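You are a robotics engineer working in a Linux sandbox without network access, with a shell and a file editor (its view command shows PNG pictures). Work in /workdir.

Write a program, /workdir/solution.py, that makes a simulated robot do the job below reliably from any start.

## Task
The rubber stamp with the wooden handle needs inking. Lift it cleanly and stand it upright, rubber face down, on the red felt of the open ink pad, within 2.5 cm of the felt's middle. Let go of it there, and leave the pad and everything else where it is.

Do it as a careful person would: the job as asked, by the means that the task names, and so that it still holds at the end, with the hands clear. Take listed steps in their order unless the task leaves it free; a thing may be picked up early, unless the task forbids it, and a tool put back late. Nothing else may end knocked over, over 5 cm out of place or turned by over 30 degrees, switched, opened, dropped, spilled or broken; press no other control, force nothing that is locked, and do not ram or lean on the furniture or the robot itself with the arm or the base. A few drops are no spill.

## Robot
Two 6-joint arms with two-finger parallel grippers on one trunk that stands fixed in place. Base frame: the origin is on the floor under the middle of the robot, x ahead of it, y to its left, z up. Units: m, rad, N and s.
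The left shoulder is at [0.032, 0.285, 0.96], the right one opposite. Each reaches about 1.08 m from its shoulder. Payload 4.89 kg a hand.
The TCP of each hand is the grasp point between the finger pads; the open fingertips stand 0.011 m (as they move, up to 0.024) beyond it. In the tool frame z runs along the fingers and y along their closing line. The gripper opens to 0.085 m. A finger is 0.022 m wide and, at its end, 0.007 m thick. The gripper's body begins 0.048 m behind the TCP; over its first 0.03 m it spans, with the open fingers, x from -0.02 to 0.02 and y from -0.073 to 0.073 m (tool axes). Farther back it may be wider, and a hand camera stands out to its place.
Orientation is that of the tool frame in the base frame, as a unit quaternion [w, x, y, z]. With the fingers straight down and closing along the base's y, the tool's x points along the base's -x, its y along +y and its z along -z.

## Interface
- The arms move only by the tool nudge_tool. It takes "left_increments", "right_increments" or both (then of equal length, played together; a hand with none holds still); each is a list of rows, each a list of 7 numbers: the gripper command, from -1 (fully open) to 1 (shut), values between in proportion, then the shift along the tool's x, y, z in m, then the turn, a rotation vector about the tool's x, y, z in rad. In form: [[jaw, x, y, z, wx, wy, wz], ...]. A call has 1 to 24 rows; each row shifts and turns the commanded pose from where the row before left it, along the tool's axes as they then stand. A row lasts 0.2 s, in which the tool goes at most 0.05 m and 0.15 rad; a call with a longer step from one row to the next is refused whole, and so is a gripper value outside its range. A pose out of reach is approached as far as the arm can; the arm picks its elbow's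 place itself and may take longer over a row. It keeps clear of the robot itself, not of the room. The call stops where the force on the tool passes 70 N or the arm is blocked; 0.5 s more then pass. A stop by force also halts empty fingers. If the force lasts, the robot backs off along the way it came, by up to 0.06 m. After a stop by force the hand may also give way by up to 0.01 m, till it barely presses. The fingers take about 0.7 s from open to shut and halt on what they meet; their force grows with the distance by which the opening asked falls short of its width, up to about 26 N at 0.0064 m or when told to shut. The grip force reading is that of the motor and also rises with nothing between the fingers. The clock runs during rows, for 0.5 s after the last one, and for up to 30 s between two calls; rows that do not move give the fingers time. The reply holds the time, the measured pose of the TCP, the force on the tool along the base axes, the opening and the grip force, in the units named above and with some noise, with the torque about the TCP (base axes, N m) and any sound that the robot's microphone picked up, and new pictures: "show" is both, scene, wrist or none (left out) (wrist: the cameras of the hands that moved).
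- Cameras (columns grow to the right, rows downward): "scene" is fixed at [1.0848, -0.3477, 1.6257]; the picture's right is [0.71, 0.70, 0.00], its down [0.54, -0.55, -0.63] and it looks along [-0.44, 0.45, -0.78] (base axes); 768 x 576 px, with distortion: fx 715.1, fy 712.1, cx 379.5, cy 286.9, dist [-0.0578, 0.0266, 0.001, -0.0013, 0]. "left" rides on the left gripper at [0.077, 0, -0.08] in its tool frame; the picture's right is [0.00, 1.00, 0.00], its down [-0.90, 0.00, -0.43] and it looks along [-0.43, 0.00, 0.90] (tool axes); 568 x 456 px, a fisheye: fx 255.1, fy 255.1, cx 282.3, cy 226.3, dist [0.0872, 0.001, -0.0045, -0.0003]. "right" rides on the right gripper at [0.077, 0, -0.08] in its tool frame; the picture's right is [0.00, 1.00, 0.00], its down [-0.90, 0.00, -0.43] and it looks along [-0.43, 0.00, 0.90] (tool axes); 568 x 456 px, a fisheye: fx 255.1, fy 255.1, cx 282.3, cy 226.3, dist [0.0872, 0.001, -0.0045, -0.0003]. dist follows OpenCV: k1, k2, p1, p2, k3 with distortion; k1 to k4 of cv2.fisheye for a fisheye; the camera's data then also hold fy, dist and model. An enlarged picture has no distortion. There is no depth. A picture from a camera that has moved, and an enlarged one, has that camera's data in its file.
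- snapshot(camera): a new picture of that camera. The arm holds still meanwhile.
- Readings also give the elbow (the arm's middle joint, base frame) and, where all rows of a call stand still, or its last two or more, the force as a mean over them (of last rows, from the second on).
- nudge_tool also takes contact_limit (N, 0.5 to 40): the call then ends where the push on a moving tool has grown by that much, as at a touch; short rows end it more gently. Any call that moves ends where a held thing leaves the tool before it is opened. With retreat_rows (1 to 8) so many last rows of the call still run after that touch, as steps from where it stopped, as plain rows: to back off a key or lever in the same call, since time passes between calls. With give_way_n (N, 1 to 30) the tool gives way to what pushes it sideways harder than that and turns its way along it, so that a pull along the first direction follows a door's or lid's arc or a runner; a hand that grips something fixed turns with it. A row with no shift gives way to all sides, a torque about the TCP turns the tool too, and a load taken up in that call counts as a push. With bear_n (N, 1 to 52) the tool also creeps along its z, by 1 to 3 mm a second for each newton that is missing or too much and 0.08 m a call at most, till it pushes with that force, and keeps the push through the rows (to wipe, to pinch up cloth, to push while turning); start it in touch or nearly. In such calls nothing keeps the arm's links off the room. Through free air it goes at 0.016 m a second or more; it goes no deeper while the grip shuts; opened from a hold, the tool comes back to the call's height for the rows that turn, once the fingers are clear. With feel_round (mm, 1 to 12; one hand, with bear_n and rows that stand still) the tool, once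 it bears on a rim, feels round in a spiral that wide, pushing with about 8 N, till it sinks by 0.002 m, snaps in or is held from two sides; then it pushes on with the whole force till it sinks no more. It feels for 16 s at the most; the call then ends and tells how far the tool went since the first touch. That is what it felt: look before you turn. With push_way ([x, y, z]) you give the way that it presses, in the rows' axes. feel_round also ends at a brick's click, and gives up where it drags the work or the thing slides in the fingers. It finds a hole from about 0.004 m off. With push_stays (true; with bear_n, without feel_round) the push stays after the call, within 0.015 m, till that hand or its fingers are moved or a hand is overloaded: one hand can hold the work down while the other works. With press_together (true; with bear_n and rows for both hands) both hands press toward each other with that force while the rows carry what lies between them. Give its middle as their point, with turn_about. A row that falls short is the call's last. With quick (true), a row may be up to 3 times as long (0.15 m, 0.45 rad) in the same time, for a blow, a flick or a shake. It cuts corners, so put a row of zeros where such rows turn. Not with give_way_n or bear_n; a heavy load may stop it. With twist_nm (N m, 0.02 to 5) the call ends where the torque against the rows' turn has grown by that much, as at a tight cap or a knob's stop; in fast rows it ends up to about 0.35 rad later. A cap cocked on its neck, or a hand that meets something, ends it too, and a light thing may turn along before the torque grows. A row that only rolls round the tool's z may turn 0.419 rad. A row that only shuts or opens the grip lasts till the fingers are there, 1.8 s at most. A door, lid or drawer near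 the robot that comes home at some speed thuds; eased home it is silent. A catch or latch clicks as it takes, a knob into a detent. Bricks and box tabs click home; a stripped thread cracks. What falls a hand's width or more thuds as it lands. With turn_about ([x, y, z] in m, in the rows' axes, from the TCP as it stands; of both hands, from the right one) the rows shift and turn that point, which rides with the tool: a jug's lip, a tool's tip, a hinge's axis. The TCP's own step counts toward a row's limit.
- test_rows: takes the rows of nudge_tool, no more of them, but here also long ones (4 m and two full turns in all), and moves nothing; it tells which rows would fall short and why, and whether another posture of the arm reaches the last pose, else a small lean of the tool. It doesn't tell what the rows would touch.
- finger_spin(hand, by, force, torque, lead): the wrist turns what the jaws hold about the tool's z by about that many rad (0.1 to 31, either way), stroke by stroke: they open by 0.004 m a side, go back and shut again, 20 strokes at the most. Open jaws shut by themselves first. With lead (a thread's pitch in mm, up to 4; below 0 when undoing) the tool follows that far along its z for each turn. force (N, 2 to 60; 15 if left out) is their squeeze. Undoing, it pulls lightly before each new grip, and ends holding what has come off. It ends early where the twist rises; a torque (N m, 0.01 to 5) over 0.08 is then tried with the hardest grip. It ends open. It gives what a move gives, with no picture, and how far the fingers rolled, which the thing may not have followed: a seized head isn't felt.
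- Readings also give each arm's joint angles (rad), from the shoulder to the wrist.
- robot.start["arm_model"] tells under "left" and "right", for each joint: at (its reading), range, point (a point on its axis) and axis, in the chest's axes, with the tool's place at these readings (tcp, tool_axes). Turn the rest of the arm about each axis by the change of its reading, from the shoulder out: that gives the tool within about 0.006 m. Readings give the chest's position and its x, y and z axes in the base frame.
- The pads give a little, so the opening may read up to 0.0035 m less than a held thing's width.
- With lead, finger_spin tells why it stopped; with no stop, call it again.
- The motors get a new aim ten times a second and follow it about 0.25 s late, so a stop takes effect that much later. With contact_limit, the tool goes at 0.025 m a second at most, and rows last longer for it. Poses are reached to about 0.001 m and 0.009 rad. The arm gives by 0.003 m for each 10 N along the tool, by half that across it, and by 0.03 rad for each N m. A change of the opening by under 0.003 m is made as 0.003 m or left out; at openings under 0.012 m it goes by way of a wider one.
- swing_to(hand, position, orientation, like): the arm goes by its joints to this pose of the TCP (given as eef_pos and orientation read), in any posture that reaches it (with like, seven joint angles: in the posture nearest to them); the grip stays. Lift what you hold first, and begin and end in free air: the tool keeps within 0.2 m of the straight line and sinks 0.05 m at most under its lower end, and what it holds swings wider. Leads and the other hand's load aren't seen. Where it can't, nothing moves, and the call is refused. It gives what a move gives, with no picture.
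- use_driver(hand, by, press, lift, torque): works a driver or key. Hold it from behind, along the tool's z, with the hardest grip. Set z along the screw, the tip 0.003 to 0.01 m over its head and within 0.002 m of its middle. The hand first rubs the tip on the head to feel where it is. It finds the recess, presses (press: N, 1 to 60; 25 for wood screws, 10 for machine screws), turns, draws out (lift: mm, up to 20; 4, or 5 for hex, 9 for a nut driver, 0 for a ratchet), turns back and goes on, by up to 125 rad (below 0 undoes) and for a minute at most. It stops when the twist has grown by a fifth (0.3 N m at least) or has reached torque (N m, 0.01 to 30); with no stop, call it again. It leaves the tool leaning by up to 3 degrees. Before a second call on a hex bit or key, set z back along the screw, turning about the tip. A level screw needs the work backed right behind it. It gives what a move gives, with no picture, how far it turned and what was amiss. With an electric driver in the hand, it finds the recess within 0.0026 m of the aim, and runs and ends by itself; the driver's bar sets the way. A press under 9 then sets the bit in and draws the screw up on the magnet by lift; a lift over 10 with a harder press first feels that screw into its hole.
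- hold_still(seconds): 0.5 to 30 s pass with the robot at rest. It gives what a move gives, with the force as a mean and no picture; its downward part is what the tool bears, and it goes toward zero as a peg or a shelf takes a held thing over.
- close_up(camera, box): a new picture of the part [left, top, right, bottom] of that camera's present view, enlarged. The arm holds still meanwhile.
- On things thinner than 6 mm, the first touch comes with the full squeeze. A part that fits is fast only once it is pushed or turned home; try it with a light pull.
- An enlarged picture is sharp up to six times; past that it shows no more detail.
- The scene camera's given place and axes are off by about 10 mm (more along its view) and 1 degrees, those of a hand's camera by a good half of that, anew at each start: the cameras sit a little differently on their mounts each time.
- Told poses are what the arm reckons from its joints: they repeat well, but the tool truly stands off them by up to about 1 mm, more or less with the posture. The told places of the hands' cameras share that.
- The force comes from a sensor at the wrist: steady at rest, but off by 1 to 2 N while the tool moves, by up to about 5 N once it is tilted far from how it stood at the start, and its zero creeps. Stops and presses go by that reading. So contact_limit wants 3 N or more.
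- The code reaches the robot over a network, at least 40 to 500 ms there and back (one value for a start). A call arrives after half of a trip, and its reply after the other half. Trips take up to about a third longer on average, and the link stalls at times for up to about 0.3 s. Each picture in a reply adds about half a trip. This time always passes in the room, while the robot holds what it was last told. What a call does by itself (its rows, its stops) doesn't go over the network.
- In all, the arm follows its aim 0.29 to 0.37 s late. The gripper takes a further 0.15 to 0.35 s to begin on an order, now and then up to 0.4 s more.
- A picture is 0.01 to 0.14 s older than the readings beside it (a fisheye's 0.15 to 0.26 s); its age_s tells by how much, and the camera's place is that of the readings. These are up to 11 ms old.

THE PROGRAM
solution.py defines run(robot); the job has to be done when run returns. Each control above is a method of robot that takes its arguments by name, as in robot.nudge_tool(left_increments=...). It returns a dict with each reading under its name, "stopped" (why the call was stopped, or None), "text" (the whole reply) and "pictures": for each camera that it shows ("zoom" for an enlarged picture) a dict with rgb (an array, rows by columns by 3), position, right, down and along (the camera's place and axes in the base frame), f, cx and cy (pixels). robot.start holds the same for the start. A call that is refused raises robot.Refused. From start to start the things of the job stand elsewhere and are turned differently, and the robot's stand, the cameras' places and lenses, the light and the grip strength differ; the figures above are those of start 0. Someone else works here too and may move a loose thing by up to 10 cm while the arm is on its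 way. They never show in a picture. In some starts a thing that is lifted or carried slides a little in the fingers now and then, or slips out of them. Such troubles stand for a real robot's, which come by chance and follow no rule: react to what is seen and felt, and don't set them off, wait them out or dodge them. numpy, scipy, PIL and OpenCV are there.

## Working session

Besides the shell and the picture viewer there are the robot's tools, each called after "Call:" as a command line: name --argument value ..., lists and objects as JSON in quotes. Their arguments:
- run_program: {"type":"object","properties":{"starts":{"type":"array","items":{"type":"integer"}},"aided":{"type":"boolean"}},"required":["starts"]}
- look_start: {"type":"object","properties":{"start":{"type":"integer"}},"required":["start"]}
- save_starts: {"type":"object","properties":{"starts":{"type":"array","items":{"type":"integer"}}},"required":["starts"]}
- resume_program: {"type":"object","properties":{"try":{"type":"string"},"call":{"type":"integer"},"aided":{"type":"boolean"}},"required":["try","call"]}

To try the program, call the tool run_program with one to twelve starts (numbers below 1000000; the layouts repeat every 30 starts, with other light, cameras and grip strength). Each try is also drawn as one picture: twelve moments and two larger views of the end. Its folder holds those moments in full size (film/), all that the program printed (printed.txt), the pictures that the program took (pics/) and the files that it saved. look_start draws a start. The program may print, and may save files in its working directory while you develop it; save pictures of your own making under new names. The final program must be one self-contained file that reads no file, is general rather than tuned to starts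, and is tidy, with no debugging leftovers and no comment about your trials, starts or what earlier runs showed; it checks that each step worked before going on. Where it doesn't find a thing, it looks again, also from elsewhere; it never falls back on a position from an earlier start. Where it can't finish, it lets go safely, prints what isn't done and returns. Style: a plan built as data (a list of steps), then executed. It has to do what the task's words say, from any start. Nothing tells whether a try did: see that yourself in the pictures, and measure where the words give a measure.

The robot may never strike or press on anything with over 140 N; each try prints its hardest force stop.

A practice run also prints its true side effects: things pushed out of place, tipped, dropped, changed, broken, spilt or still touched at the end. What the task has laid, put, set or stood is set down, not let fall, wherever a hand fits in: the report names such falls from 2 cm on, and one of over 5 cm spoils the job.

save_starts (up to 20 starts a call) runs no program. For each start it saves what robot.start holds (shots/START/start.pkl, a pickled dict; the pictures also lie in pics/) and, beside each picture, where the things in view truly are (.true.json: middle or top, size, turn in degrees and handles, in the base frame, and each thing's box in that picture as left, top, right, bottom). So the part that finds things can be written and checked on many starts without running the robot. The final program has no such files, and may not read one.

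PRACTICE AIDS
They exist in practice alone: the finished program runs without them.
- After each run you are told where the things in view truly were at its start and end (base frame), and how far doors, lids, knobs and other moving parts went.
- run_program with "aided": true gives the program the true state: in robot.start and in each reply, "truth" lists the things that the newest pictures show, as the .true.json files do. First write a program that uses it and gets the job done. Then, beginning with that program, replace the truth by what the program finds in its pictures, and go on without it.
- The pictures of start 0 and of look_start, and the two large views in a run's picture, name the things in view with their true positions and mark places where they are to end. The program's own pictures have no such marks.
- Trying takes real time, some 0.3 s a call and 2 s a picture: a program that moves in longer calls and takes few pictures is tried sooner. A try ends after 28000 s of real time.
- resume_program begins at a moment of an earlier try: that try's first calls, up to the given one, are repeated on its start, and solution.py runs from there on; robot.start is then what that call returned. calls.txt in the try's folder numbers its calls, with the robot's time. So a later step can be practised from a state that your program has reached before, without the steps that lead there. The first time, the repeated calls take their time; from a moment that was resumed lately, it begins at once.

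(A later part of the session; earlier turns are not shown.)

Call:
run_program --starts '[120,121,122,123,124,125,126,127,128,129]'

```text
start 120: the program ran to its end; ended at 92 s after 35 calls; force stops 0; side effects: none; picture: runs/022_start120/film.png
truly, at the start (base frame, m): rubber stamp middle [1.006, -0.03, 0.919], turned 0.0 degrees; ink pad top [0.854, 0.091, 0.864], turned 27.0 degrees
truly, at the end (base frame, m): rubber stamp middle [0.854, 0.09, 0.903], turned 27.0 degrees; ink pad top [0.854, 0.091, 0.864], turned 27.0 degrees; ink pad middle [0.838, 0.123, 0.858], turned 27.0 degrees; half-lap joint sample middle [1.006, -0.03, 0.865], turned 90.0 degrees; thickness gauge lever middle [1.029, 0.448, 1.226], turned to -0.0 degrees (shut 0.0, open 70.0)
truly, parts that move: thickness gauge lever turns from 0 (shut) to 70 (open) degrees: -0 at the start, -0 to -0 on the way, -0 at the end
Done: the stamp stands on the middle of the felt.

start 121: the program ran to its end; ended at 82 s after 32 calls; force stops 0; side effects: none; picture: runs/022_start121/film.png
truly, at the start (base frame, m): rubber stamp middle [0.92, 0.06, 0.919], turned 0.0 degrees; ink pad top [0.879, 0.276, 0.864], turned 87.0 degrees
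truly, at the end (base frame, m): rubber stamp middle [0.879, 0.277, 0.903], turned 88.0 degrees; ink pad top [0.879, 0.276, 0.864], turned 87.0 degrees; ink pad middle [0.843, 0.278, 0.858], turned 87.0 degrees; thickness gauge lever middle [1.029, 0.398, 1.226], turned to -0.0 degrees (shut 0.0, open 70.0); thickness gauge probe middle [1.06, 0.45, 1.123], slid to -0.0 (shut 0.0, open 0.07); half-lap joint sample middle [0.92, 0.06, 0.865], turned 90.0 degrees
truly, parts that move: thickness gauge probe slides from 0 (shut) to 70 (open) mm: -0 at the start, -0 to -0 on the way, -0 at the end; thickness gauge lever turns from 0 (shut) to 70 (open) degrees: -0 at the start, -0 to -0 on the way, -0 at the end; thickness gauge switch switch turns from 0 (shut) to 90 (open) degrees: -0 at the start, -0 to -0 on the way, -0 at the end
Done: the stamp stands on the middle of the felt.

start 122: the program ran to its end; ended at 90 s after 35 calls; force stops 0; side effects: none; picture: runs/022_start122/film.png
truly, at the start (base frame, m): rubber stamp middle [0.787, -0.08, 0.919], turned 0.0 degrees; ink pad top [0.871, 0.264, 0.864], turned -162.0 degrees; half-lap joint sample middle [0.787, -0.08, 0.865], turned 90.0 degrees; ink pad middle [0.882, 0.229, 0.858], turned -162.0 degrees
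truly, at the end (base frame, m): rubber stamp middle [0.872, 0.263, 0.903], turned 18.0 degrees; ink pad top [0.871, 0.264, 0.864], turned -162.0 degrees; ink pad middle [0.882, 0.229, 0.858], turned -162.0 degrees; thickness gauge lever middle [1.029, 0.398, 1.226], turned to -0.0 degrees (shut 0.0, open 70.0); thickness gauge probe middle [1.06, 0.45, 1.123], slid to -0.0 (shut 0.0, open 0.07); half-lap joint sample middle [0.787, -0.08, 0.865], turned 90.0 degrees
truly, parts that move: thickness gauge probe slides from 0 (shut) to 70 (open) mm: -0 at the start, -0 to -0 on the way, -0 at the end; thickness gauge lever turns from 0 (shut) to 70 (open) degrees: -0 at the start, -0 to -0 on the way, -0 at the end; thickness gauge switch switch turns from 0 (shut) to 90 (open) degrees: -0 at the start, -0 to -0 on the way, -0 at the end; strapping machine switch switch turns from 0 (shut) to 90 (open) degrees: -0 at the start, -0 to -0 on the way, -0 at the end
Done: the stamp stands on the middle of the felt.

start 123: the program ran to its end; ended at 83 s after 32 calls; force stops 0; side effects: none; picture: runs/022_start123/film.png
truly, at the start (base frame, m): rubber stamp middle [0.92, -0.043, 0.919], turned 0.0 degrees; ink pad top [1.08, 0.223, 0.864], turned 126.0 degrees; half-lap joint sample middle [0.92, -0.043, 0.865], turned 90.0 degrees; thickness gauge lever middle [1.029, 0.398, 1.226], turned to -0.0 degrees (shut 0.0, open 70.0); thickness gauge probe middle [1.06, 0.45, 1.123], slid to -0.0 (shut 0.0, open 0.07)
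truly, at the end (base frame, m): rubber stamp middle [1.08, 0.224, 0.903], turned -42.0 degrees; ink pad top [1.08, 0.223, 0.864], turned 126.0 degrees; thickness gauge lever middle [1.029, 0.398, 1.226], turned to -0.0 degrees (shut 0.0, open 70.0); thickness gauge probe middle [1.06, 0.45, 1.123], slid to -0.0 (shut 0.0, open 0.07); ink pad middle [1.051, 0.202, 0.858], turned 126.0 degrees; half-lap joint sample middle [0.92, -0.043, 0.865], turned 90.0 degrees
truly, parts that move: thickness gauge lever turns from 0 (shut) to 70 (open) degrees: -0 at the start, -0 to -0 on the way, -0 at the end; thickness gauge probe slides from 0 (shut) to 70 (open) mm: -0 at the start, -0 to -0 on the way, -0 at the end; thickness gauge switch switch turns from 0 (shut) to 90 (open) degrees: -0 at the start, -0 to -0 on the way, -0 at the end
Done: the stamp stands on the middle of the felt.

start 124: the program ran to its end; ended at 93 s after 36 calls; force stops 0; side effects: none; picture: runs/022_start124/film.png
truly, at the start (base frame, m): rubber stamp middle [0.833, -0.13, 0.919], turned 0.0 degrees; ink pad top [1.001, -0.11, 0.864], turned -29.0 degrees; half-lap joint sample middle [0.833, -0.13, 0.865], turned 90.0 degrees
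truly, at the end (base frame, m): rubber stamp middle [1.0, -0.111, 0.903], turned -30.0 degrees; ink pad top [1.001, -0.11, 0.864], turned -29.0 degrees; half-lap joint sample middle [0.833, -0.13, 0.865], turned 90.0 degrees; ink pad middle [1.019, -0.078, 0.858], turned -29.0 degrees; inspection card middle [1.25, -0.1, 0.851], turned 0.0 degrees
truly, parts that move: thickness gauge lever turns from 0 (shut) to 70 (open) degrees: -0 at the start, -0 to -0 on the way, -0 at the end; strapping machine switch switch turns from 0 (shut) to 90 (open) degrees: -0 at the start, -0 to -0 on the way, -0 at the end
Done: the stamp stands on the middle of the felt.

start 125: the program ran to its end; ended at 81 s after 32 calls; force stops 0; side effects: none; picture: runs/022_start125/film.png
truly, at the start (base frame, m): rubber stamp middle [0.867, -0.03, 0.919], turned 0.0 degrees; ink pad top [0.918, 0.218, 0.864], turned -81.0 degrees
truly, at the end (base frame, m): rubber stamp middle [0.917, 0.218, 0.903], turned 99.0 degrees; ink pad top [0.918, 0.218, 0.864], turned -80.0 degrees; ink pad middle [0.954, 0.224, 0.858], turned -80.0 degrees; half-lap joint sample middle [0.867, -0.03, 0.865], turned 90.0 degrees; thickness gauge lever middle [1.079, 0.448, 1.226], turned to -0.0 degrees (shut 0.0, open 70.0); thickness gauge probe middle [1.11, 0.5, 1.123], slid to -0.0 (shut 0.0, open 0.07)
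truly, parts that move: thickness gauge lever turns from 0 (shut) to 70 (open) degrees: -0 at the start, -0 to -0 on the way, -0 at the end; thickness gauge probe slides from 0 (shut) to 70 (open) mm: -0 at the start, -0 to -0 on the way, -0 at the end
Done: the stamp stands on the middle of the felt.

start 126: the program ran to its end; ended at 88 s after 32 calls; force stops 0; side effects: none; picture: runs/022_start126/film.png
truly, at the start (base frame, m): rubber stamp middle [1.042, -0.13, 0.919], turned 0.0 degrees; ink pad top [0.951, 0.03, 0.864], turned 42.0 degrees
truly, at the end (base frame, m): rubber stamp middle [0.95, 0.03, 0.903], turned 42.0 degrees; ink pad top [0.951, 0.03, 0.864], turned 42.0 degrees; ink pad middle [0.927, 0.057, 0.858], turned 42.0 degrees; half-lap joint sample middle [1.042, -0.13, 0.865], turned 90.0 degrees; thickness gauge lever middle [1.029, 0.348, 1.226], turned to -0.0 degrees (shut 0.0, open 70.0); inspection card middle [1.25, -0.1, 0.851], turned 0.0 degrees; thickness gauge probe middle [1.06, 0.4, 1.123], slid to -0.0 (shut 0.0, open 0.07)
truly, parts that move: thickness gauge lever turns from 0 (shut) to 70 (open) degrees: -0 at the start, -0 to -0 on the way, -0 at the end; thickness gauge probe slides from 0 (shut) to 70 (open) mm: -0 at the start, -0 to -0 on the way, -0 at the end
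Done: the stamp stands on the middle of the felt.

start 127: the program ran to its end; ended at 84 s after 34 calls; force stops 0; side effects: none; picture: runs/022_start127/film.png
truly, at the start (base frame, m): rubber stamp middle [0.941, -0.08, 0.919], turned 0.0 degrees; ink pad top [0.922, 0.195, 0.864], turned -34.0 degrees
truly, at the end (base frame, m): rubber stamp middle [0.92, 0.197, 0.903], turned -32.0 degrees; ink pad top [0.922, 0.195, 0.864], turned -34.0 degrees; ink pad middle [0.942, 0.225, 0.858], turned -34.0 degrees; thickness gauge lever middle [0.979, 0.398, 1.226], turned to -0.0 degrees (shut 0.0, open 70.0); thickness gauge probe middle [1.01, 0.45, 1.123], slid to -0.0 (shut 0.0, open 0.07); half-lap joint sample middle [0.941, -0.08, 0.865], turned 90.0 degrees; inspection card middle [1.2, -0.05, 0.851], turned 0.0 degrees
truly, parts that move: thickness gauge lever turns from 0 (shut) to 70 (open) degrees: -0 at the start, -0 to -0 on the way, -0 at the end; thickness gauge probe slides from 0 (shut) to 70 (open) mm: -0 at the start, -0 to -0 on the way, -0 at the end
Done: the stamp stands on the middle of the felt.

start 128: the program ran to its end; ended at 81 s after 32 calls; force stops 0; side effects: none; picture: runs/022_start128/film.png
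truly, at the start (base frame, m): rubber stamp middle [1.013, -0.13, 0.919], turned 0.0 degrees; ink pad top [0.864, 0.171, 0.864], turned -83.0 degrees; ink pad middle [0.9, 0.175, 0.858], turned -83.0 degrees; thickness gauge lever middle [0.979, 0.348, 1.226], turned to -0.0 degrees (shut 0.0, open 70.0)
truly, at the end (base frame, m): rubber stamp middle [0.863, 0.17, 0.903], turned 91.0 degrees; ink pad top [0.864, 0.171, 0.864], turned -83.0 degrees; ink pad middle [0.9, 0.175, 0.858], turned -83.0 degrees; thickness gauge lever middle [0.979, 0.348, 1.226], turned to -0.0 degrees (shut 0.0, open 70.0); thickness gauge probe middle [1.01, 0.4, 1.123], slid to -0.0 (shut 0.0, open 0.07); half-lap joint sample middle [1.013, -0.13, 0.865], turned 90.0 degrees
truly, parts that move: thickness gauge lever turns from 0 (shut) to 70 (open) degrees: -0 at the start, -0 to -0 on the way, -0 at the end; thickness gauge probe slides from 0 (shut) to 70 (open) mm: -0 at the start, -0 to -0 on the way, -0 at the end
Done: the stamp stands on the middle of the felt.

start 129: the program ran to its end; ended at 77 s after 32 calls; force stops 0; side effects: none; picture: runs/022_start129/film.png
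truly, at the start (base frame, m): rubber stamp middle [0.862, -0.08, 0.919], turned 0.0 degrees; ink pad top [0.866, 0.17, 0.864], turned -32.0 degrees; ink pad middle [0.885, 0.201, 0.858], turned -32.0 degrees; half-lap joint sample middle [0.862, -0.08, 0.865], turned 90.0 degrees
truly, at the end (base frame, m): rubber stamp middle [0.866, 0.171, 0.903], turned -32.0 degrees; ink pad top [0.866, 0.17, 0.864], turned -32.0 degrees; ink pad middle [0.885, 0.201, 0.858], turned -32.0 degrees; half-lap joint sample middle [0.862, -0.08, 0.865], turned 90.0 degrees; thickness gauge lever middle [1.029, 0.398, 1.226], turned to -0.0 degrees (shut 0.0, open 70.0); thickness gauge probe middle [1.06, 0.45, 1.123], slid to -0.0 (shut 0.0, open 0.07)
truly, parts that move: thickness gauge lever turns from 0 (shut) to 70 (open) degrees: -0 at the start, -0 to -0 on the way, -0 at the end; thickness gauge probe slides from 0 (shut) to 70 (open) mm: -0 at the start, -0 to -0 on the way, -0 at the end
Done: the stamp stands on the middle of the felt.
```

Call:
run_program --starts '[130,131,132,133,134,135,136,137,138,139]'

```text
start 130: the program ran to its end; ended at 88 s after 35 calls; force stops 0; side effects: none; picture: runs/023_start130/film.png
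truly, at the start (base frame, m): rubber stamp middle [0.832, -0.13, 0.919], turned 0.0 degrees; ink pad top [0.98, -0.143, 0.864], turned 16.0 degrees
truly, at the end (base frame, m): rubber stamp middle [0.979, -0.143, 0.903], turned 16.0 degrees; ink pad top [0.98, -0.143, 0.864], turned 16.0 degrees; ink pad middle [0.97, -0.108, 0.858], turned 16.0 degrees; half-lap joint sample middle [0.832, -0.13, 0.865], turned 90.0 degrees; inspection card middle [1.3, -0.1, 0.851], turned 0.0 degrees
truly, parts that move: strapping machine switch switch turns from 0 (shut) to 90 (open) degrees: -0 at the start, -0 to -0 on the way, -0 at the end
Done: the stamp stands on the middle of the felt.

start 131: the program ran to its end; ended at 77 s after 32 calls; force stops 0; side effects: none; picture: runs/023_start131/film.png
truly, at the start (base frame, m): rubber stamp middle [0.87, 0.053, 0.919], turned 0.0 degrees; ink pad top [0.975, 0.256, 0.864], turned 126.0 degrees; thickness gauge lever middle [0.979, 0.398, 1.226], turned to -0.0 degrees (shut 0.0, open 70.0); half-lap joint sample middle [0.87, 0.053, 0.865], turned 90.0 degrees
truly, at the end (base frame, m): rubber stamp middle [0.975, 0.257, 0.903], turned -54.0 degrees; ink pad top [0.975, 0.256, 0.864], turned 126.0 degrees; thickness gauge lever middle [0.979, 0.398, 1.226], turned to -0.0 degrees (shut 0.0, open 70.0); thickness gauge probe middle [1.01, 0.45, 1.123], slid to -0.0 (shut 0.0, open 0.07); ink pad middle [0.946, 0.235, 0.858], turned 126.0 degrees; half-lap joint sample middle [0.87, 0.053, 0.865], turned 90.0 degrees
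truly, parts that move: thickness gauge lever turns from 0 (shut) to 70 (open) degrees: -0 at the start, -0 to -0 on the way, -0 at the end; thickness gauge probe slides from 0 (shut) to 70 (open) mm: -0 at the start, -0 to -0 on the way, -0 at the end; thickness gauge switch switch turns from 0 (shut) to 90 (open) degrees: -0 at the start, -0 to -0 on the way, -0 at the end
Done: the stamp stands on the middle of the felt.

start 132: the program ran to its end; ended at 73 s after 32 calls; force stops 0; side effects: none; picture: runs/023_start132/film.png
truly, at the start (base frame, m): rubber stamp middle [0.923, -0.08, 0.919], turned 0.0 degrees; ink pad top [1.035, -0.072, 0.864], turned 174.0 degrees
truly, at the end (base frame, m): rubber stamp middle [1.034, -0.072, 0.903], turned -7.0 degrees; ink pad top [1.035, -0.072, 0.864], turned 174.0 degrees; half-lap joint sample middle [0.923, -0.08, 0.865], turned 90.0 degrees; ink pad middle [1.031, -0.108, 0.858], turned 174.0 degrees; inspection card middle [1.2, -0.05, 0.851], turned 0.0 degrees
truly, parts that move: thickness gauge lever turns from 0 (shut) to 70 (open) degrees: -0 at the start, -0 to -0 on the way, -0 at the end
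Done: the stamp stands on the middle of the felt.

start 133: the program ran to its end; ended at 81 s after 33 calls; force stops 0; side effects: none; picture: runs/023_start133/film.png
truly, at the start (base frame, m): rubber stamp middle [0.897, -0.13, 0.919], turned 0.0 degrees; ink pad top [0.939, 0.206, 0.864], turned -123.0 degrees; half-lap joint sample middle [0.897, -0.13, 0.865], turned 90.0 degrees
truly, at the end (base frame, m): rubber stamp middle [0.937, 0.206, 0.903], turned 57.0 degrees; ink pad top [0.939, 0.206, 0.864], turned -123.0 degrees; ink pad middle [0.969, 0.186, 0.858], turned -123.0 degrees; thickness gauge lever middle [1.079, 0.348, 1.226], turned to -0.0 degrees (shut 0.0, open 70.0); thickness gauge probe middle [1.11, 0.4, 1.123], slid to -0.0 (shut 0.0, open 0.07); half-lap joint sample middle [0.897, -0.13, 0.865], turned 90.0 degrees
truly, parts that move: thickness gauge probe slides from 0 (shut) to 70 (open) mm: -0 at the start, -0 to -0 on the way, -0 at the end; thickness gauge lever turns from 0 (shut) to 70 (open) degrees: -0 at the start, -0 to -0 on the way, -0 at the end; thickness gauge switch switch turns from 0 (shut) to 90 (open) degrees: -0 at the start, -0 to -0 on the way, -0 at the end
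Done: the stamp stands on the middle of the felt.

start 134: the program ran to its end; ended at 78 s after 32 calls; force stops 0; side effects: none; picture: runs/023_start134/film.png
truly, at the start (base frame, m): rubber stamp middle [0.87, 0.026, 0.919], turned 0.0 degrees; ink pad top [0.838, 0.289, 0.864], turned 21.0 degrees; thickness gauge lever middle [0.979, 0.398, 1.226], turned to -0.0 degrees (shut 0.0, open 70.0); ink pad middle [0.825, 0.323, 0.858], turned 21.0 degrees; thickness gauge probe middle [1.01, 0.45, 1.123], slid to -0.0 (shut 0.0, open 0.07); half-lap joint sample middle [0.87, 0.026, 0.865], turned 90.0 degrees
truly, at the end (base frame, m): rubber stamp middle [0.837, 0.288, 0.903], turned 20.0 degrees; ink pad top [0.838, 0.289, 0.864], turned 21.0 degrees; ink pad middle [0.825, 0.323, 0.858], turned 21.0 degrees; thickness gauge lever middle [0.979, 0.398, 1.226], turned to -0.0 degrees (shut 0.0, open 70.0); thickness gauge probe middle [1.01, 0.45, 1.123], slid to -0.0 (shut 0.0, open 0.07); half-lap joint sample middle [0.87, 0.026, 0.865], turned 90.0 degrees; thickness gauge switch switch middle [0.939, 0.685, 0.892], turned to -0.0 degrees (shut 0.0, open 90.0)
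truly, parts that move: thickness gauge lever turns from 0 (shut) to 70 (open) degrees: -0 at the start, -0 to -0 on the way, -0 at the end; thickness gauge probe slides from 0 (shut) to 70 (open) mm: -0 at the start, -0 to -0 on the way, -0 at the end; thickness gauge switch switch turns from 0 (shut) to 90 (open) degrees: -0 at the start, -0 to -0 on the way, -0 at the end
Done: the stamp stands on the middle of the felt.

start 135: the program ran to its end; ended at 80 s after 32 calls; force stops 0; side effects: none; picture: runs/023_start135/film.png
truly, at the start (base frame, m): rubber stamp middle [0.978, -0.08, 0.919], turned 0.0 degrees; ink pad top [0.793, 0.191, 0.864], turned -129.0 degrees; ink pad middle [0.821, 0.168, 0.858], turned -129.0 degrees; thickness gauge probe middle [1.06, 0.45, 1.123], slid to -0.0 (shut 0.0, open 0.07)
truly, at the end (base frame, m): rubber stamp middle [0.792, 0.19, 0.903], turned 52.0 degrees; ink pad top [0.793, 0.191, 0.864], turned -128.0 degrees; ink pad middle [0.821, 0.168, 0.858], turned -128.0 degrees; half-lap joint sample middle [0.978, -0.08, 0.865], turned 90.0 degrees; thickness gauge lever middle [1.029, 0.398, 1.226], turned to -0.0 degrees (shut 0.0, open 70.0); thickness gauge probe middle [1.06, 0.45, 1.123], slid to -0.0 (shut 0.0, open 0.07)
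truly, parts that move: thickness gauge probe slides from 0 (shut) to 70 (open) mm: -0 at the start, -0 to -0 on the way, -0 at the end; thickness gauge lever turns from 0 (shut) to 70 (open) degrees: -0 at the start, -0 to -0 on the way, -0 at the end
Done: the stamp stands on the middle of the felt.

start 136: the program ran to its end; ended at 104 s after 36 calls; force stops 0; side effects: none; picture: runs/023_start136/film.png
truly, at the start (base frame, m): rubber stamp middle [0.805, -0.13, 0.919], turned 0.0 degrees; ink pad top [0.763, 0.155, 0.864], turned 31.0 degrees; ink pad middle [0.744, 0.186, 0.858], turned 31.0 degrees; thickness gauge lever middle [0.979, 0.348, 1.226], turned to -0.0 degrees (shut 0.0, open 70.0); thickness gauge probe middle [1.01, 0.4, 1.123], slid to -0.0 (shut 0.0, open 0.07); half-lap joint sample middle [0.805, -0.13, 0.865], turned 90.0 degrees
truly, at the end (base frame, m): rubber stamp middle [0.763, 0.155, 0.903], turned 26.0 degrees; ink pad top [0.763, 0.155, 0.864], turned 31.0 degrees; ink pad middle [0.744, 0.186, 0.858], turned 31.0 degrees; thickness gauge lever middle [0.979, 0.348, 1.226], turned to -0.0 degrees (shut 0.0, open 70.0); half-lap joint sample middle [0.805, -0.13, 0.865], turned 90.0 degrees; thickness gauge probe middle [1.01, 0.4, 1.123], slid to -0.0 (shut 0.0, open 0.07)
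truly, parts that move: thickness gauge lever turns from 0 (shut) to 70 (open) degrees: -0 at the start, -0 to -0 on the way, -0 at the end; thickness gauge probe slides from 0 (shut) to 70 (open) mm: -0 at the start, -0 to -0 on the way, -0 at the end
Done: the stamp stands on the middle of the felt.

start 137: the program ran to its end; ended at 76 s after 32 calls; force stops 0; side effects: none; picture: runs/023_start137/film.png
truly, at the start (base frame, m): rubber stamp middle [0.838, -0.08, 0.919], turned 0.0 degrees; ink pad top [1.05, -0.036, 0.864], turned 3.0 degrees; half-lap joint sample middle [0.838, -0.08, 0.865], turned 90.0 degrees; strapping machine switch switch middle [0.749, -0.47, 0.72], turned to -0.0 degrees (shut 0.0, open 90.0)
truly, at the end (base frame, m): rubber stamp middle [1.048, -0.037, 0.903], turned 3.0 degrees; ink pad top [1.05, -0.036, 0.864], turned 2.0 degrees; half-lap joint sample middle [0.838, -0.08, 0.865], turned 90.0 degrees; ink pad middle [1.048, 0.0, 0.858], turned 2.0 degrees; inspection card middle [1.25, -0.05, 0.851], turned 0.0 degrees
truly, parts that move: strapping machine switch switch turns from 0 (shut) to 90 (open) degrees: -0 at the start, -0 to -0 on the way, -0 at the end
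Done: the stamp stands on the middle of the felt.

start 138: the program ran to its end; ended at 78 s after 32 calls; force stops 0; side effects: none; picture: runs/023_start138/film.png
truly, at the start (base frame, m): rubber stamp middle [0.903, -0.13, 0.919], turned 0.0 degrees; ink pad top [1.021, 0.173, 0.864], turned 94.0 degrees; half-lap joint sample middle [0.903, -0.13, 0.865], turned 90.0 degrees; strapping machine switch switch middle [0.799, -0.52, 0.72], turned to -0.0 degrees (shut 0.0, open 90.0)
truly, at the end (base frame, m): rubber stamp middle [1.021, 0.173, 0.903], turned 89.0 degrees; ink pad top [1.021, 0.173, 0.864], turned 94.0 degrees; ink pad middle [0.985, 0.17, 0.858], turned 94.0 degrees; thickness gauge lever middle [1.079, 0.348, 1.226], turned to -0.0 degrees (shut 0.0, open 70.0); thickness gauge probe middle [1.11, 0.4, 1.123], slid to -0.0 (shut 0.0, open 0.07); half-lap joint sample middle [0.903, -0.13, 0.865], turned 90.0 degrees
truly, parts that move: strapping machine switch switch turns from 0 (shut) to 90 (open) degrees: -0 at the start, -0 to -0 on the way, -0 at the end; thickness gauge probe slides from 0 (shut) to 70 (open) mm: -0 at the start, -0 to -0 on the way, -0 at the end; thickness gauge lever turns from 0 (shut) to 70 (open) degrees: -0 at the start, -0 to -0 on the way, -0 at the end
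Done: the stamp stands on the middle of the felt.

start 139: the program ran to its end; ended at 85 s after 32 calls; force stops 0; side effects: none; picture: runs/023_start139/film.png
truly, at the start (base frame, m): rubber stamp middle [1.065, -0.08, 0.919], turned 0.0 degrees; ink pad top [0.941, 0.144, 0.864], turned -47.0 degrees; ink pad middle [0.968, 0.169, 0.858], turned -47.0 degrees
truly, at the end (base frame, m): rubber stamp middle [0.94, 0.144, 0.903], turned -35.0 degrees; ink pad top [0.941, 0.144, 0.864], turned -47.0 degrees; ink pad middle [0.968, 0.169, 0.858], turned -47.0 degrees; half-lap joint sample middle [1.065, -0.08, 0.865], turned 90.0 degrees; thickness gauge lever middle [1.029, 0.398, 1.226], turned to -0.0 degrees (shut 0.0, open 70.0); thickness gauge probe middle [1.06, 0.45, 1.123], slid to -0.0 (shut 0.0, open 0.07)
truly, parts that move: thickness gauge lever turns from 0 (shut) to 70 (open) degrees: -0 at the start, -0 to -0 on the way, -0 at the end; thickness gauge probe slides from 0 (shut) to 70 (open) mm: -0 at the start, -0 to -0 on the way, -0 at the end
Done: the stamp stands on the middle of the felt.
```

Call:
run_program --starts '[140,141,142,143,144,145,146,147,148,149]'

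```text
start 140: the program ran to its end; ended at 87 s after 34 calls; force stops 0; side effects: none; picture: runs/024_start140/film.png
truly, at the start (base frame, m): rubber stamp middle [0.943, -0.08, 0.919], turned 0.0 degrees; ink pad top [0.838, -0.023, 0.864], turned 108.0 degrees; ink pad middle [0.804, -0.034, 0.858], turned 108.0 degrees
truly, at the end (base frame, m): rubber stamp middle [0.838, -0.022, 0.903], turned -71.0 degrees; ink pad top [0.838, -0.023, 0.864], turned 108.0 degrees; ink pad middle [0.804, -0.034, 0.858], turned 108.0 degrees; half-lap joint sample middle [0.943, -0.08, 0.865], turned 90.0 degrees; inspection card middle [1.2, -0.05, 0.851], turned 0.0 degrees
truly, parts that move: thickness gauge lever turns from 0 (shut) to 70 (open) degrees: -0 at the start, -0 to -0 on the way, -0 at the end
Done: the stamp stands on the middle of the felt.

start 141: the program ran to its end; ended at 86 s after 33 calls; force stops 0; side effects: none; picture: runs/024_start141/film.png
truly, at the start (base frame, m): rubber stamp middle [0.876, -0.03, 0.919], turned 0.0 degrees; ink pad top [0.976, 0.333, 0.864], turned 180.0 degrees
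truly, at the end (base frame, m): rubber stamp middle [0.975, 0.333, 0.903], turned -1.0 degrees; ink pad top [0.976, 0.333, 0.864], turned 180.0 degrees; thickness gauge lever middle [1.029, 0.448, 1.226], turned to -0.0 degrees (shut 0.0, open 70.0); thickness gauge probe middle [1.06, 0.5, 1.123], slid to -0.0 (shut 0.0, open 0.07); ink pad middle [0.976, 0.297, 0.858], turned 180.0 degrees; half-lap joint sample middle [0.876, -0.03, 0.865], turned 90.0 degrees
truly, parts that move: thickness gauge probe slides from 0 (shut) to 70 (open) mm: -0 at the start, -0 to -0 on the way, -0 at the end; thickness gauge lever turns from 0 (shut) to 70 (open) degrees: -0 at the start, -0 to -0 on the way, -0 at the end; thickness gauge switch switch turns from 0 (shut) to 90 (open) degrees: -0 at the start, -0 to -0 on the way, -0 at the end
Done: the stamp stands on the middle of the felt.

start 142: the program ran to its end; ended at 81 s after 33 calls; force stops 0; side effects: none; picture: runs/024_start142/film.png
truly, at the start (base frame, m): rubber stamp middle [0.956, -0.08, 0.919], turned 0.0 degrees; ink pad top [0.805, 0.048, 0.864], turned 113.0 degrees; ink pad middle [0.772, 0.034, 0.858], turned 113.0 degrees; strapping machine switch switch middle [0.699, -0.47, 0.72], turned to -0.0 degrees (shut 0.0, open 90.0); half-lap joint sample middle [0.956, -0.08, 0.865], turned 90.0 degrees
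truly, at the end (base frame, m): rubber stamp middle [0.806, 0.048, 0.903], turned 113.0 degrees; ink pad top [0.805, 0.048, 0.864], turned 113.0 degrees; ink pad middle [0.772, 0.034, 0.858], turned 113.0 degrees; half-lap joint sample middle [0.956, -0.08, 0.865], turned 90.0 degrees; thickness gauge lever middle [0.979, 0.398, 1.226], turned to -0.0 degrees (shut 0.0, open 70.0)
truly, parts that move: strapping machine switch switch turns from 0 (shut) to 90 (open) degrees: -0 at the start, -0 to -0 on the way, -0 at the end; thickness gauge lever turns from 0 (shut) to 70 (open) degrees: -0 at the start, -0 to -0 on the way, -0 at the end
Done: the stamp stands on the middle of the felt.

start 143: the program ran to its end; ended at 86 s after 32 calls; force stops 0; side effects: none; picture: runs/024_start143/film.png
truly, at the start (base frame, m): rubber stamp middle [0.959, -0.08, 0.919], turned 0.0 degrees; ink pad top [0.838, 0.212, 0.864], turned 128.0 degrees; ink pad middle [0.809, 0.19, 0.858], turned 128.0 degrees; thickness gauge probe middle [1.01, 0.45, 1.123], slid to -0.0 (shut 0.0, open 0.07)
truly, at the end (base frame, m): rubber stamp middle [0.838, 0.214, 0.903], turned -52.0 degrees; ink pad top [0.838, 0.212, 0.864], turned 128.0 degrees; ink pad middle [0.809, 0.19, 0.858], turned 128.0 degrees; thickness gauge lever middle [0.979, 0.398, 1.226], turned to -0.0 degrees (shut 0.0, open 70.0); thickness gauge probe middle [1.01, 0.45, 1.123], slid to -0.0 (shut 0.0, open 0.07); half-lap joint sample middle [0.959, -0.08, 0.865], turned 90.0 degrees
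truly, parts that move: thickness gauge probe slides from 0 (shut) to 70 (open) mm: -0 at the start, -0 to -0 on the way, -0 at the end; thickness gauge lever turns from 0 (shut) to 70 (open) degrees: -0 at the start, -0 to -0 on the way, -0 at the end; thickness gauge switch switch turns from 0 (shut) to 90 (open) degrees: -0 at the start, -0 to -0 on the way, -0 at the end
Done: the stamp stands on the middle of the felt.

start 144: the program ran to its end; ended at 83 s after 32 calls; force stops 0; side effects: none; picture: runs/024_start144/film.png
truly, at the start (base frame, m): rubber stamp middle [1.021, -0.13, 0.919], turned 0.0 degrees; ink pad top [0.906, -0.115, 0.864], turned 70.0 degrees
truly, at the end (base frame, m): rubber stamp middle [0.905, -0.116, 0.903], turned 65.0 degrees; ink pad top [0.906, -0.115, 0.864], turned 70.0 degrees; ink pad middle [0.872, -0.103, 0.858], turned 70.0 degrees; half-lap joint sample middle [1.021, -0.13, 0.865], turned 90.0 degrees; inspection card middle [1.2, -0.1, 0.851], turned 0.0 degrees
truly, parts that move: thickness gauge lever turns from 0 (shut) to 70 (open) degrees: -0 at the start, -0 to -0 on the way, -0 at the end; thickness gauge probe slides from 0 (shut) to 70 (open) mm: -0 at the start, -0 to -0 on the way, -0 at the end
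Done: the stamp stands on the middle of the felt.

start 145: the program ran to its end; ended at 82 s after 32 calls; force stops 0; side effects: none; picture: runs/024_start145/film.png
truly, at the start (base frame, m): rubber stamp middle [0.848, -0.13, 0.919], turned 0.0 degrees; ink pad top [0.826, 0.085, 0.864], turned -35.0 degrees; half-lap joint sample middle [0.848, -0.13, 0.865], turned 90.0 degrees; strapping machine switch switch middle [0.749, -0.52, 0.72], turned to -0.0 degrees (shut 0.0, open 90.0); ink pad middle [0.847, 0.115, 0.858], turned -35.0 degrees
truly, at the end (base frame, m): rubber stamp middle [0.826, 0.086, 0.903], turned -35.0 degrees; ink pad top [0.826, 0.085, 0.864], turned -35.0 degrees; ink pad middle [0.847, 0.115, 0.858], turned -35.0 degrees; half-lap joint sample middle [0.848, -0.13, 0.865], turned 90.0 degrees; thickness gauge lever middle [1.029, 0.348, 1.226], turned to -0.0 degrees (shut 0.0, open 70.0); thickness gauge probe middle [1.06, 0.4, 1.123], slid to -0.0 (shut 0.0, open 0.07)
truly, parts that move: strapping machine switch switch turns from 0 (shut) to 90 (open) degrees: -0 at the start, -0 to -0 on the way, -0 at the end; thickness gauge lever turns from 0 (shut) to 70 (open) degrees: -0 at the start, -0 to -0 on the way, -0 at the end; thickness gauge probe slides from 0 (shut) to 70 (open) mm: -0 at the start, -0 to -0 on the way, -0 at the end
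Done: the stamp stands on the middle of the felt.

start 146: the program ran to its end; ended at 85 s after 33 calls; force stops 0; side effects: none; picture: runs/024_start146/film.png
truly, at the start (base frame, m): rubber stamp middle [0.815, -0.13, 0.919], turned 0.0 degrees; ink pad top [0.824, 0.274, 0.864], turned -50.0 degrees; half-lap joint sample middle [0.815, -0.13, 0.865], turned 90.0 degrees; ink pad middle [0.852, 0.297, 0.858], turned -50.0 degrees
truly, at the end (base frame, m): rubber stamp middle [0.825, 0.275, 0.903], turned 130.0 degrees; ink pad top [0.824, 0.274, 0.864], turned -50.0 degrees; ink pad middle [0.852, 0.297, 0.858], turned -50.0 degrees; thickness gauge lever middle [1.029, 0.348, 1.226], turned to -0.0 degrees (shut 0.0, open 70.0); thickness gauge probe middle [1.06, 0.4, 1.123], slid to -0.0 (shut 0.0, open 0.07); thickness gauge switch switch middle [0.989, 0.635, 0.892], turned to -0.0 degrees (shut 0.0, open 90.0)
truly, parts that move: thickness gauge lever turns from 0 (shut) to 70 (open) degrees: -0 at the start, -0 to -0 on the way, -0 at the end; thickness gauge probe slides from 0 (shut) to 70 (open) mm: -0 at the start, -0 to -0 on the way, -0 at the end; thickness gauge switch switch turns from 0 (shut) to 90 (open) degrees: -0 at the start, -0 to -0 on the way, -0 at the end
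Done: the stamp stands on the middle of the felt.

start 147: the program ran to its end; ended at 99 s after 36 calls; force stops 0; side effects: none; picture: runs/024_start147/film.png
truly, at the start (base frame, m): rubber stamp middle [0.73, -0.08, 0.919], turned 0.0 degrees; ink pad top [0.744, 0.336, 0.864], turned -113.0 degrees; ink pad middle [0.777, 0.322, 0.858], turned -113.0 degrees; half-lap joint sample middle [0.73, -0.08, 0.865], turned 90.0 degrees; thickness gauge switch switch middle [0.939, 0.685, 0.892], turned to -0.0 degrees (shut 0.0, open 90.0)
truly, at the end (base frame, m): rubber stamp middle [0.744, 0.336, 0.903], turned -113.0 degrees; ink pad top [0.744, 0.336, 0.864], turned -113.0 degrees; ink pad middle [0.777, 0.322, 0.858], turned -113.0 degrees; thickness gauge lever middle [0.979, 0.398, 1.226], turned to -0.0 degrees (shut 0.0, open 70.0); thickness gauge probe middle [1.01, 0.45, 1.123], slid to -0.0 (shut 0.0, open 0.07); half-lap joint sample middle [0.73, -0.08, 0.865], turned 90.0 degrees
truly, parts that move: thickness gauge switch switch turns from 0 (shut) to 90 (open) degrees: -0 at the start, -0 to -0 on the way, -0 at the end; thickness gauge lever turns from 0 (shut) to 70 (open) degrees: -0 at the start, -0 to -0 on the way, -0 at the end; thickness gauge probe slides from 0 (shut) to 70 (open) mm: -0 at the start, -0 to -0 on the way, -0 at the end; strapping machine switch switch turns from 0 (shut) to 90 (open) degrees: -0 at the start, -0 to -0 on the way, -0 at the end
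Done: the stamp stands on the middle of the felt.

start 148: the program ran to its end; ended at 91 s after 34 calls; force stops 0; side effects: none; picture: runs/024_start148/film.png
truly, at the start (base frame, m): rubber stamp middle [0.879, -0.03, 0.919], turned 0.0 degrees; ink pad top [0.791, 0.272, 0.864], turned 15.0 degrees; ink pad middle [0.781, 0.307, 0.858], turned 15.0 degrees; half-lap joint sample middle [0.879, -0.03, 0.865], turned 90.0 degrees
truly, at the end (base frame, m): rubber stamp middle [0.791, 0.272, 0.903], turned 15.0 degrees; ink pad top [0.791, 0.272, 0.864], turned 15.0 degrees; ink pad middle [0.781, 0.307, 0.858], turned 15.0 degrees; half-lap joint sample middle [0.879, -0.03, 0.865], turned 90.0 degrees; thickness gauge lever middle [1.029, 0.448, 1.226], turned to -0.0 degrees (shut 0.0, open 70.0)
truly, parts that move: thickness gauge lever turns from 0 (shut) to 70 (open) degrees: -0 at the start, -0 to -0 on the way, -0 at the end; thickness gauge probe slides from 0 (shut) to 70 (open) mm: -0 at the start, -0 to -0 on the way, -0 at the end
Done: the stamp stands on the middle of the felt.

start 149: the program ran to its end; ended at 89 s after 32 calls; force stops 0; side effects: none; picture: runs/024_start149/film.png
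truly, at the start (base frame, m): rubber stamp middle [0.813, -0.08, 0.919], turned 0.0 degrees; ink pad top [0.999, -0.026, 0.864], turned -98.0 degrees; thickness gauge lever middle [0.979, 0.398, 1.226], turned to -0.0 degrees (shut 0.0, open 70.0); half-lap joint sample middle [0.813, -0.08, 0.865], turned 90.0 degrees
truly, at the end (base frame, m): rubber stamp middle [1.0, -0.025, 0.903], turned 82.0 degrees; ink pad top [0.999, -0.026, 0.864], turned -98.0 degrees; half-lap joint sample middle [0.813, -0.08, 0.865], turned 90.0 degrees; ink pad middle [1.035, -0.031, 0.858], turned -98.0 degrees; inspection card middle [1.2, -0.05, 0.851], turned 0.0 degrees
truly, parts that move: thickness gauge lever turns from 0 (shut) to 70 (open) degrees: -0 at the start, -0 to -0 on the way, -0 at the end
Done: the stamp stands on the middle of the felt.
```

```bash
cd /workdir; md5sum solution.py dev/sol.py runs/024_start149/solution.py runs/022_start120/solution.py; cat runs/02[234]_*/printed.txt | sort | uniq -c; python3 - <<'E'
import cv2,glob,numpy as np,re
ims=[]
for d in sorted(glob.glob('runs/02[234]_*')):
    f=sorted(glob.glob(d+'/pics/*.png'))[-1]
    i=cv2.imread(f)[70:330,154:414].copy(); cv2.putText(i,d.split('start')[-1],(5,20),0,0.6,(0,255,255),2); ims.append(i)
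cv2.imwrite('dev/ends.png',np.vstack([np.hstack(ims[k:k+6]) for k in range(0,30,6)]))
E
```

```text
d5ea623bed6179b98920accada4116ed  solution.py
d5ea623bed6179b98920accada4116ed  dev/sol.py
d5ea623bed6179b98920accada4116ed  runs/024_start149/solution.py
d5ea623bed6179b98920accada4116ed  runs/022_start120/solution.py
     30 Done: the stamp stands on the middle of the felt.
```

View /workdir/dev/ends.png

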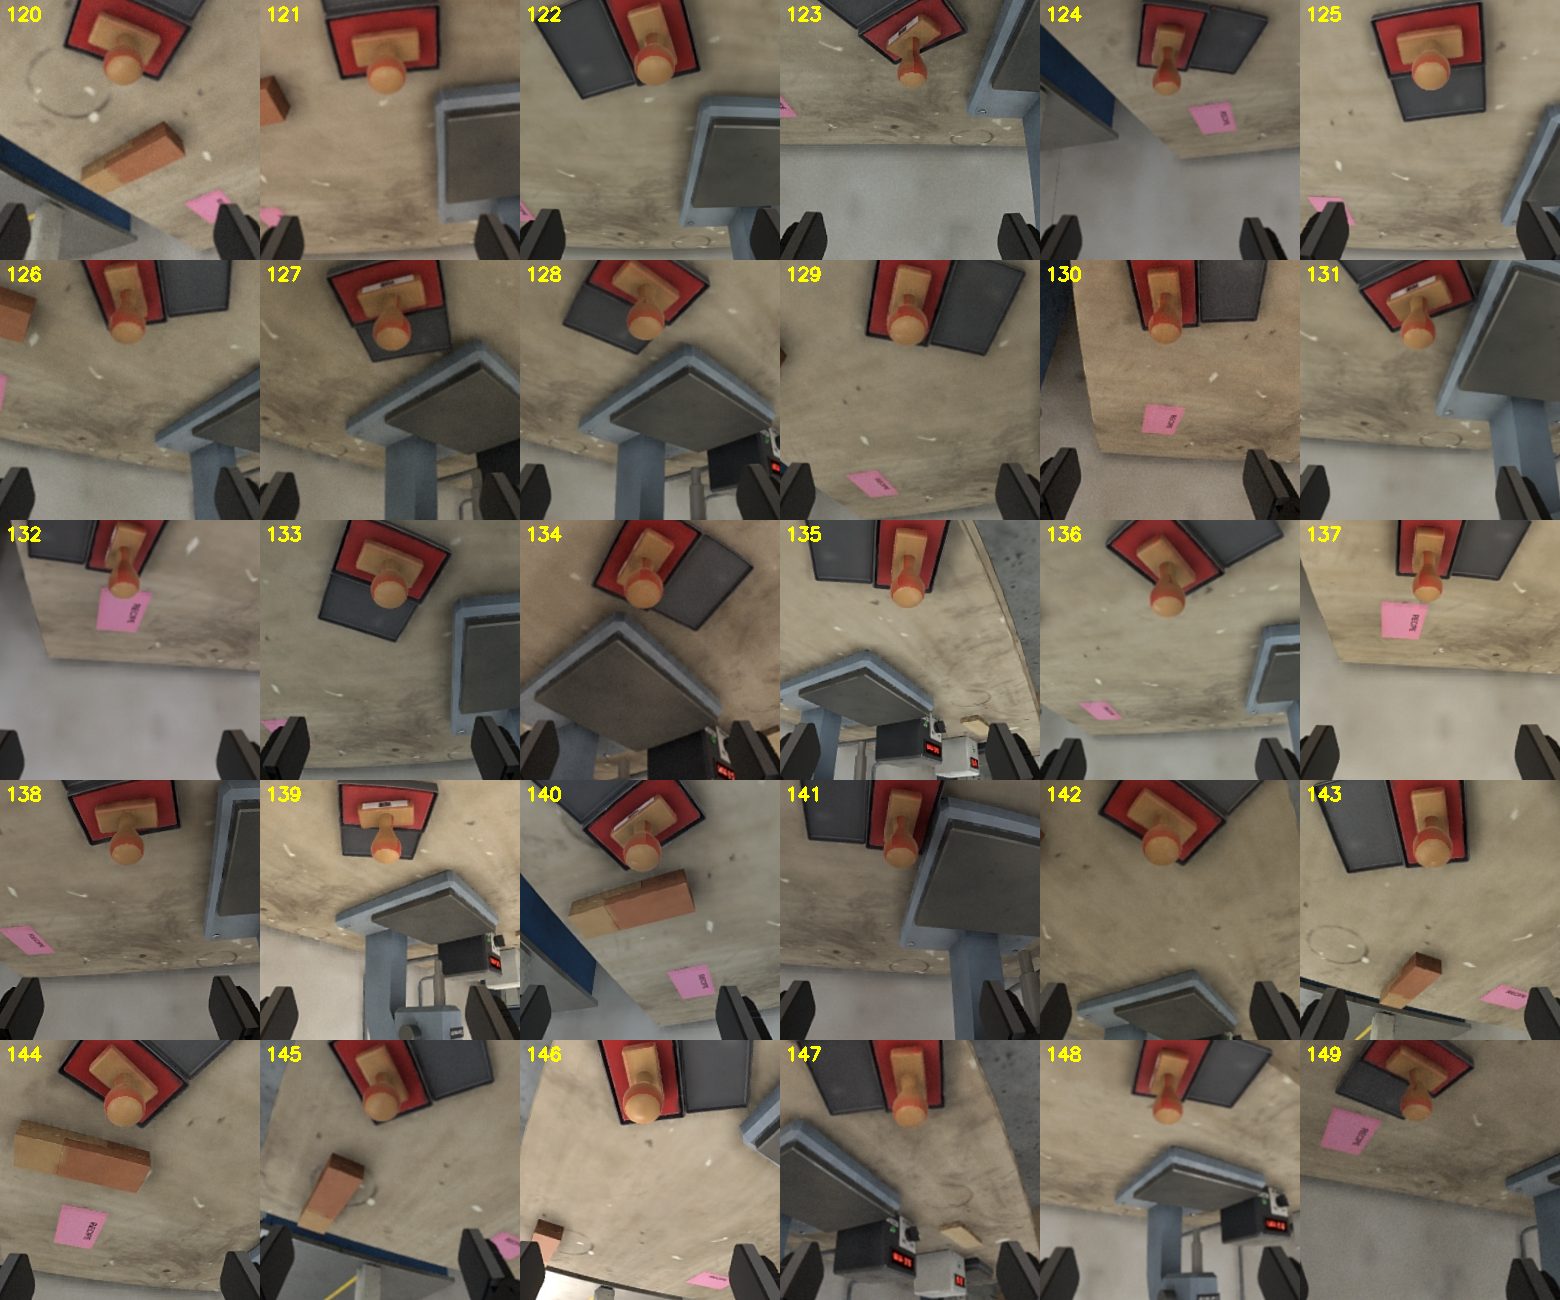

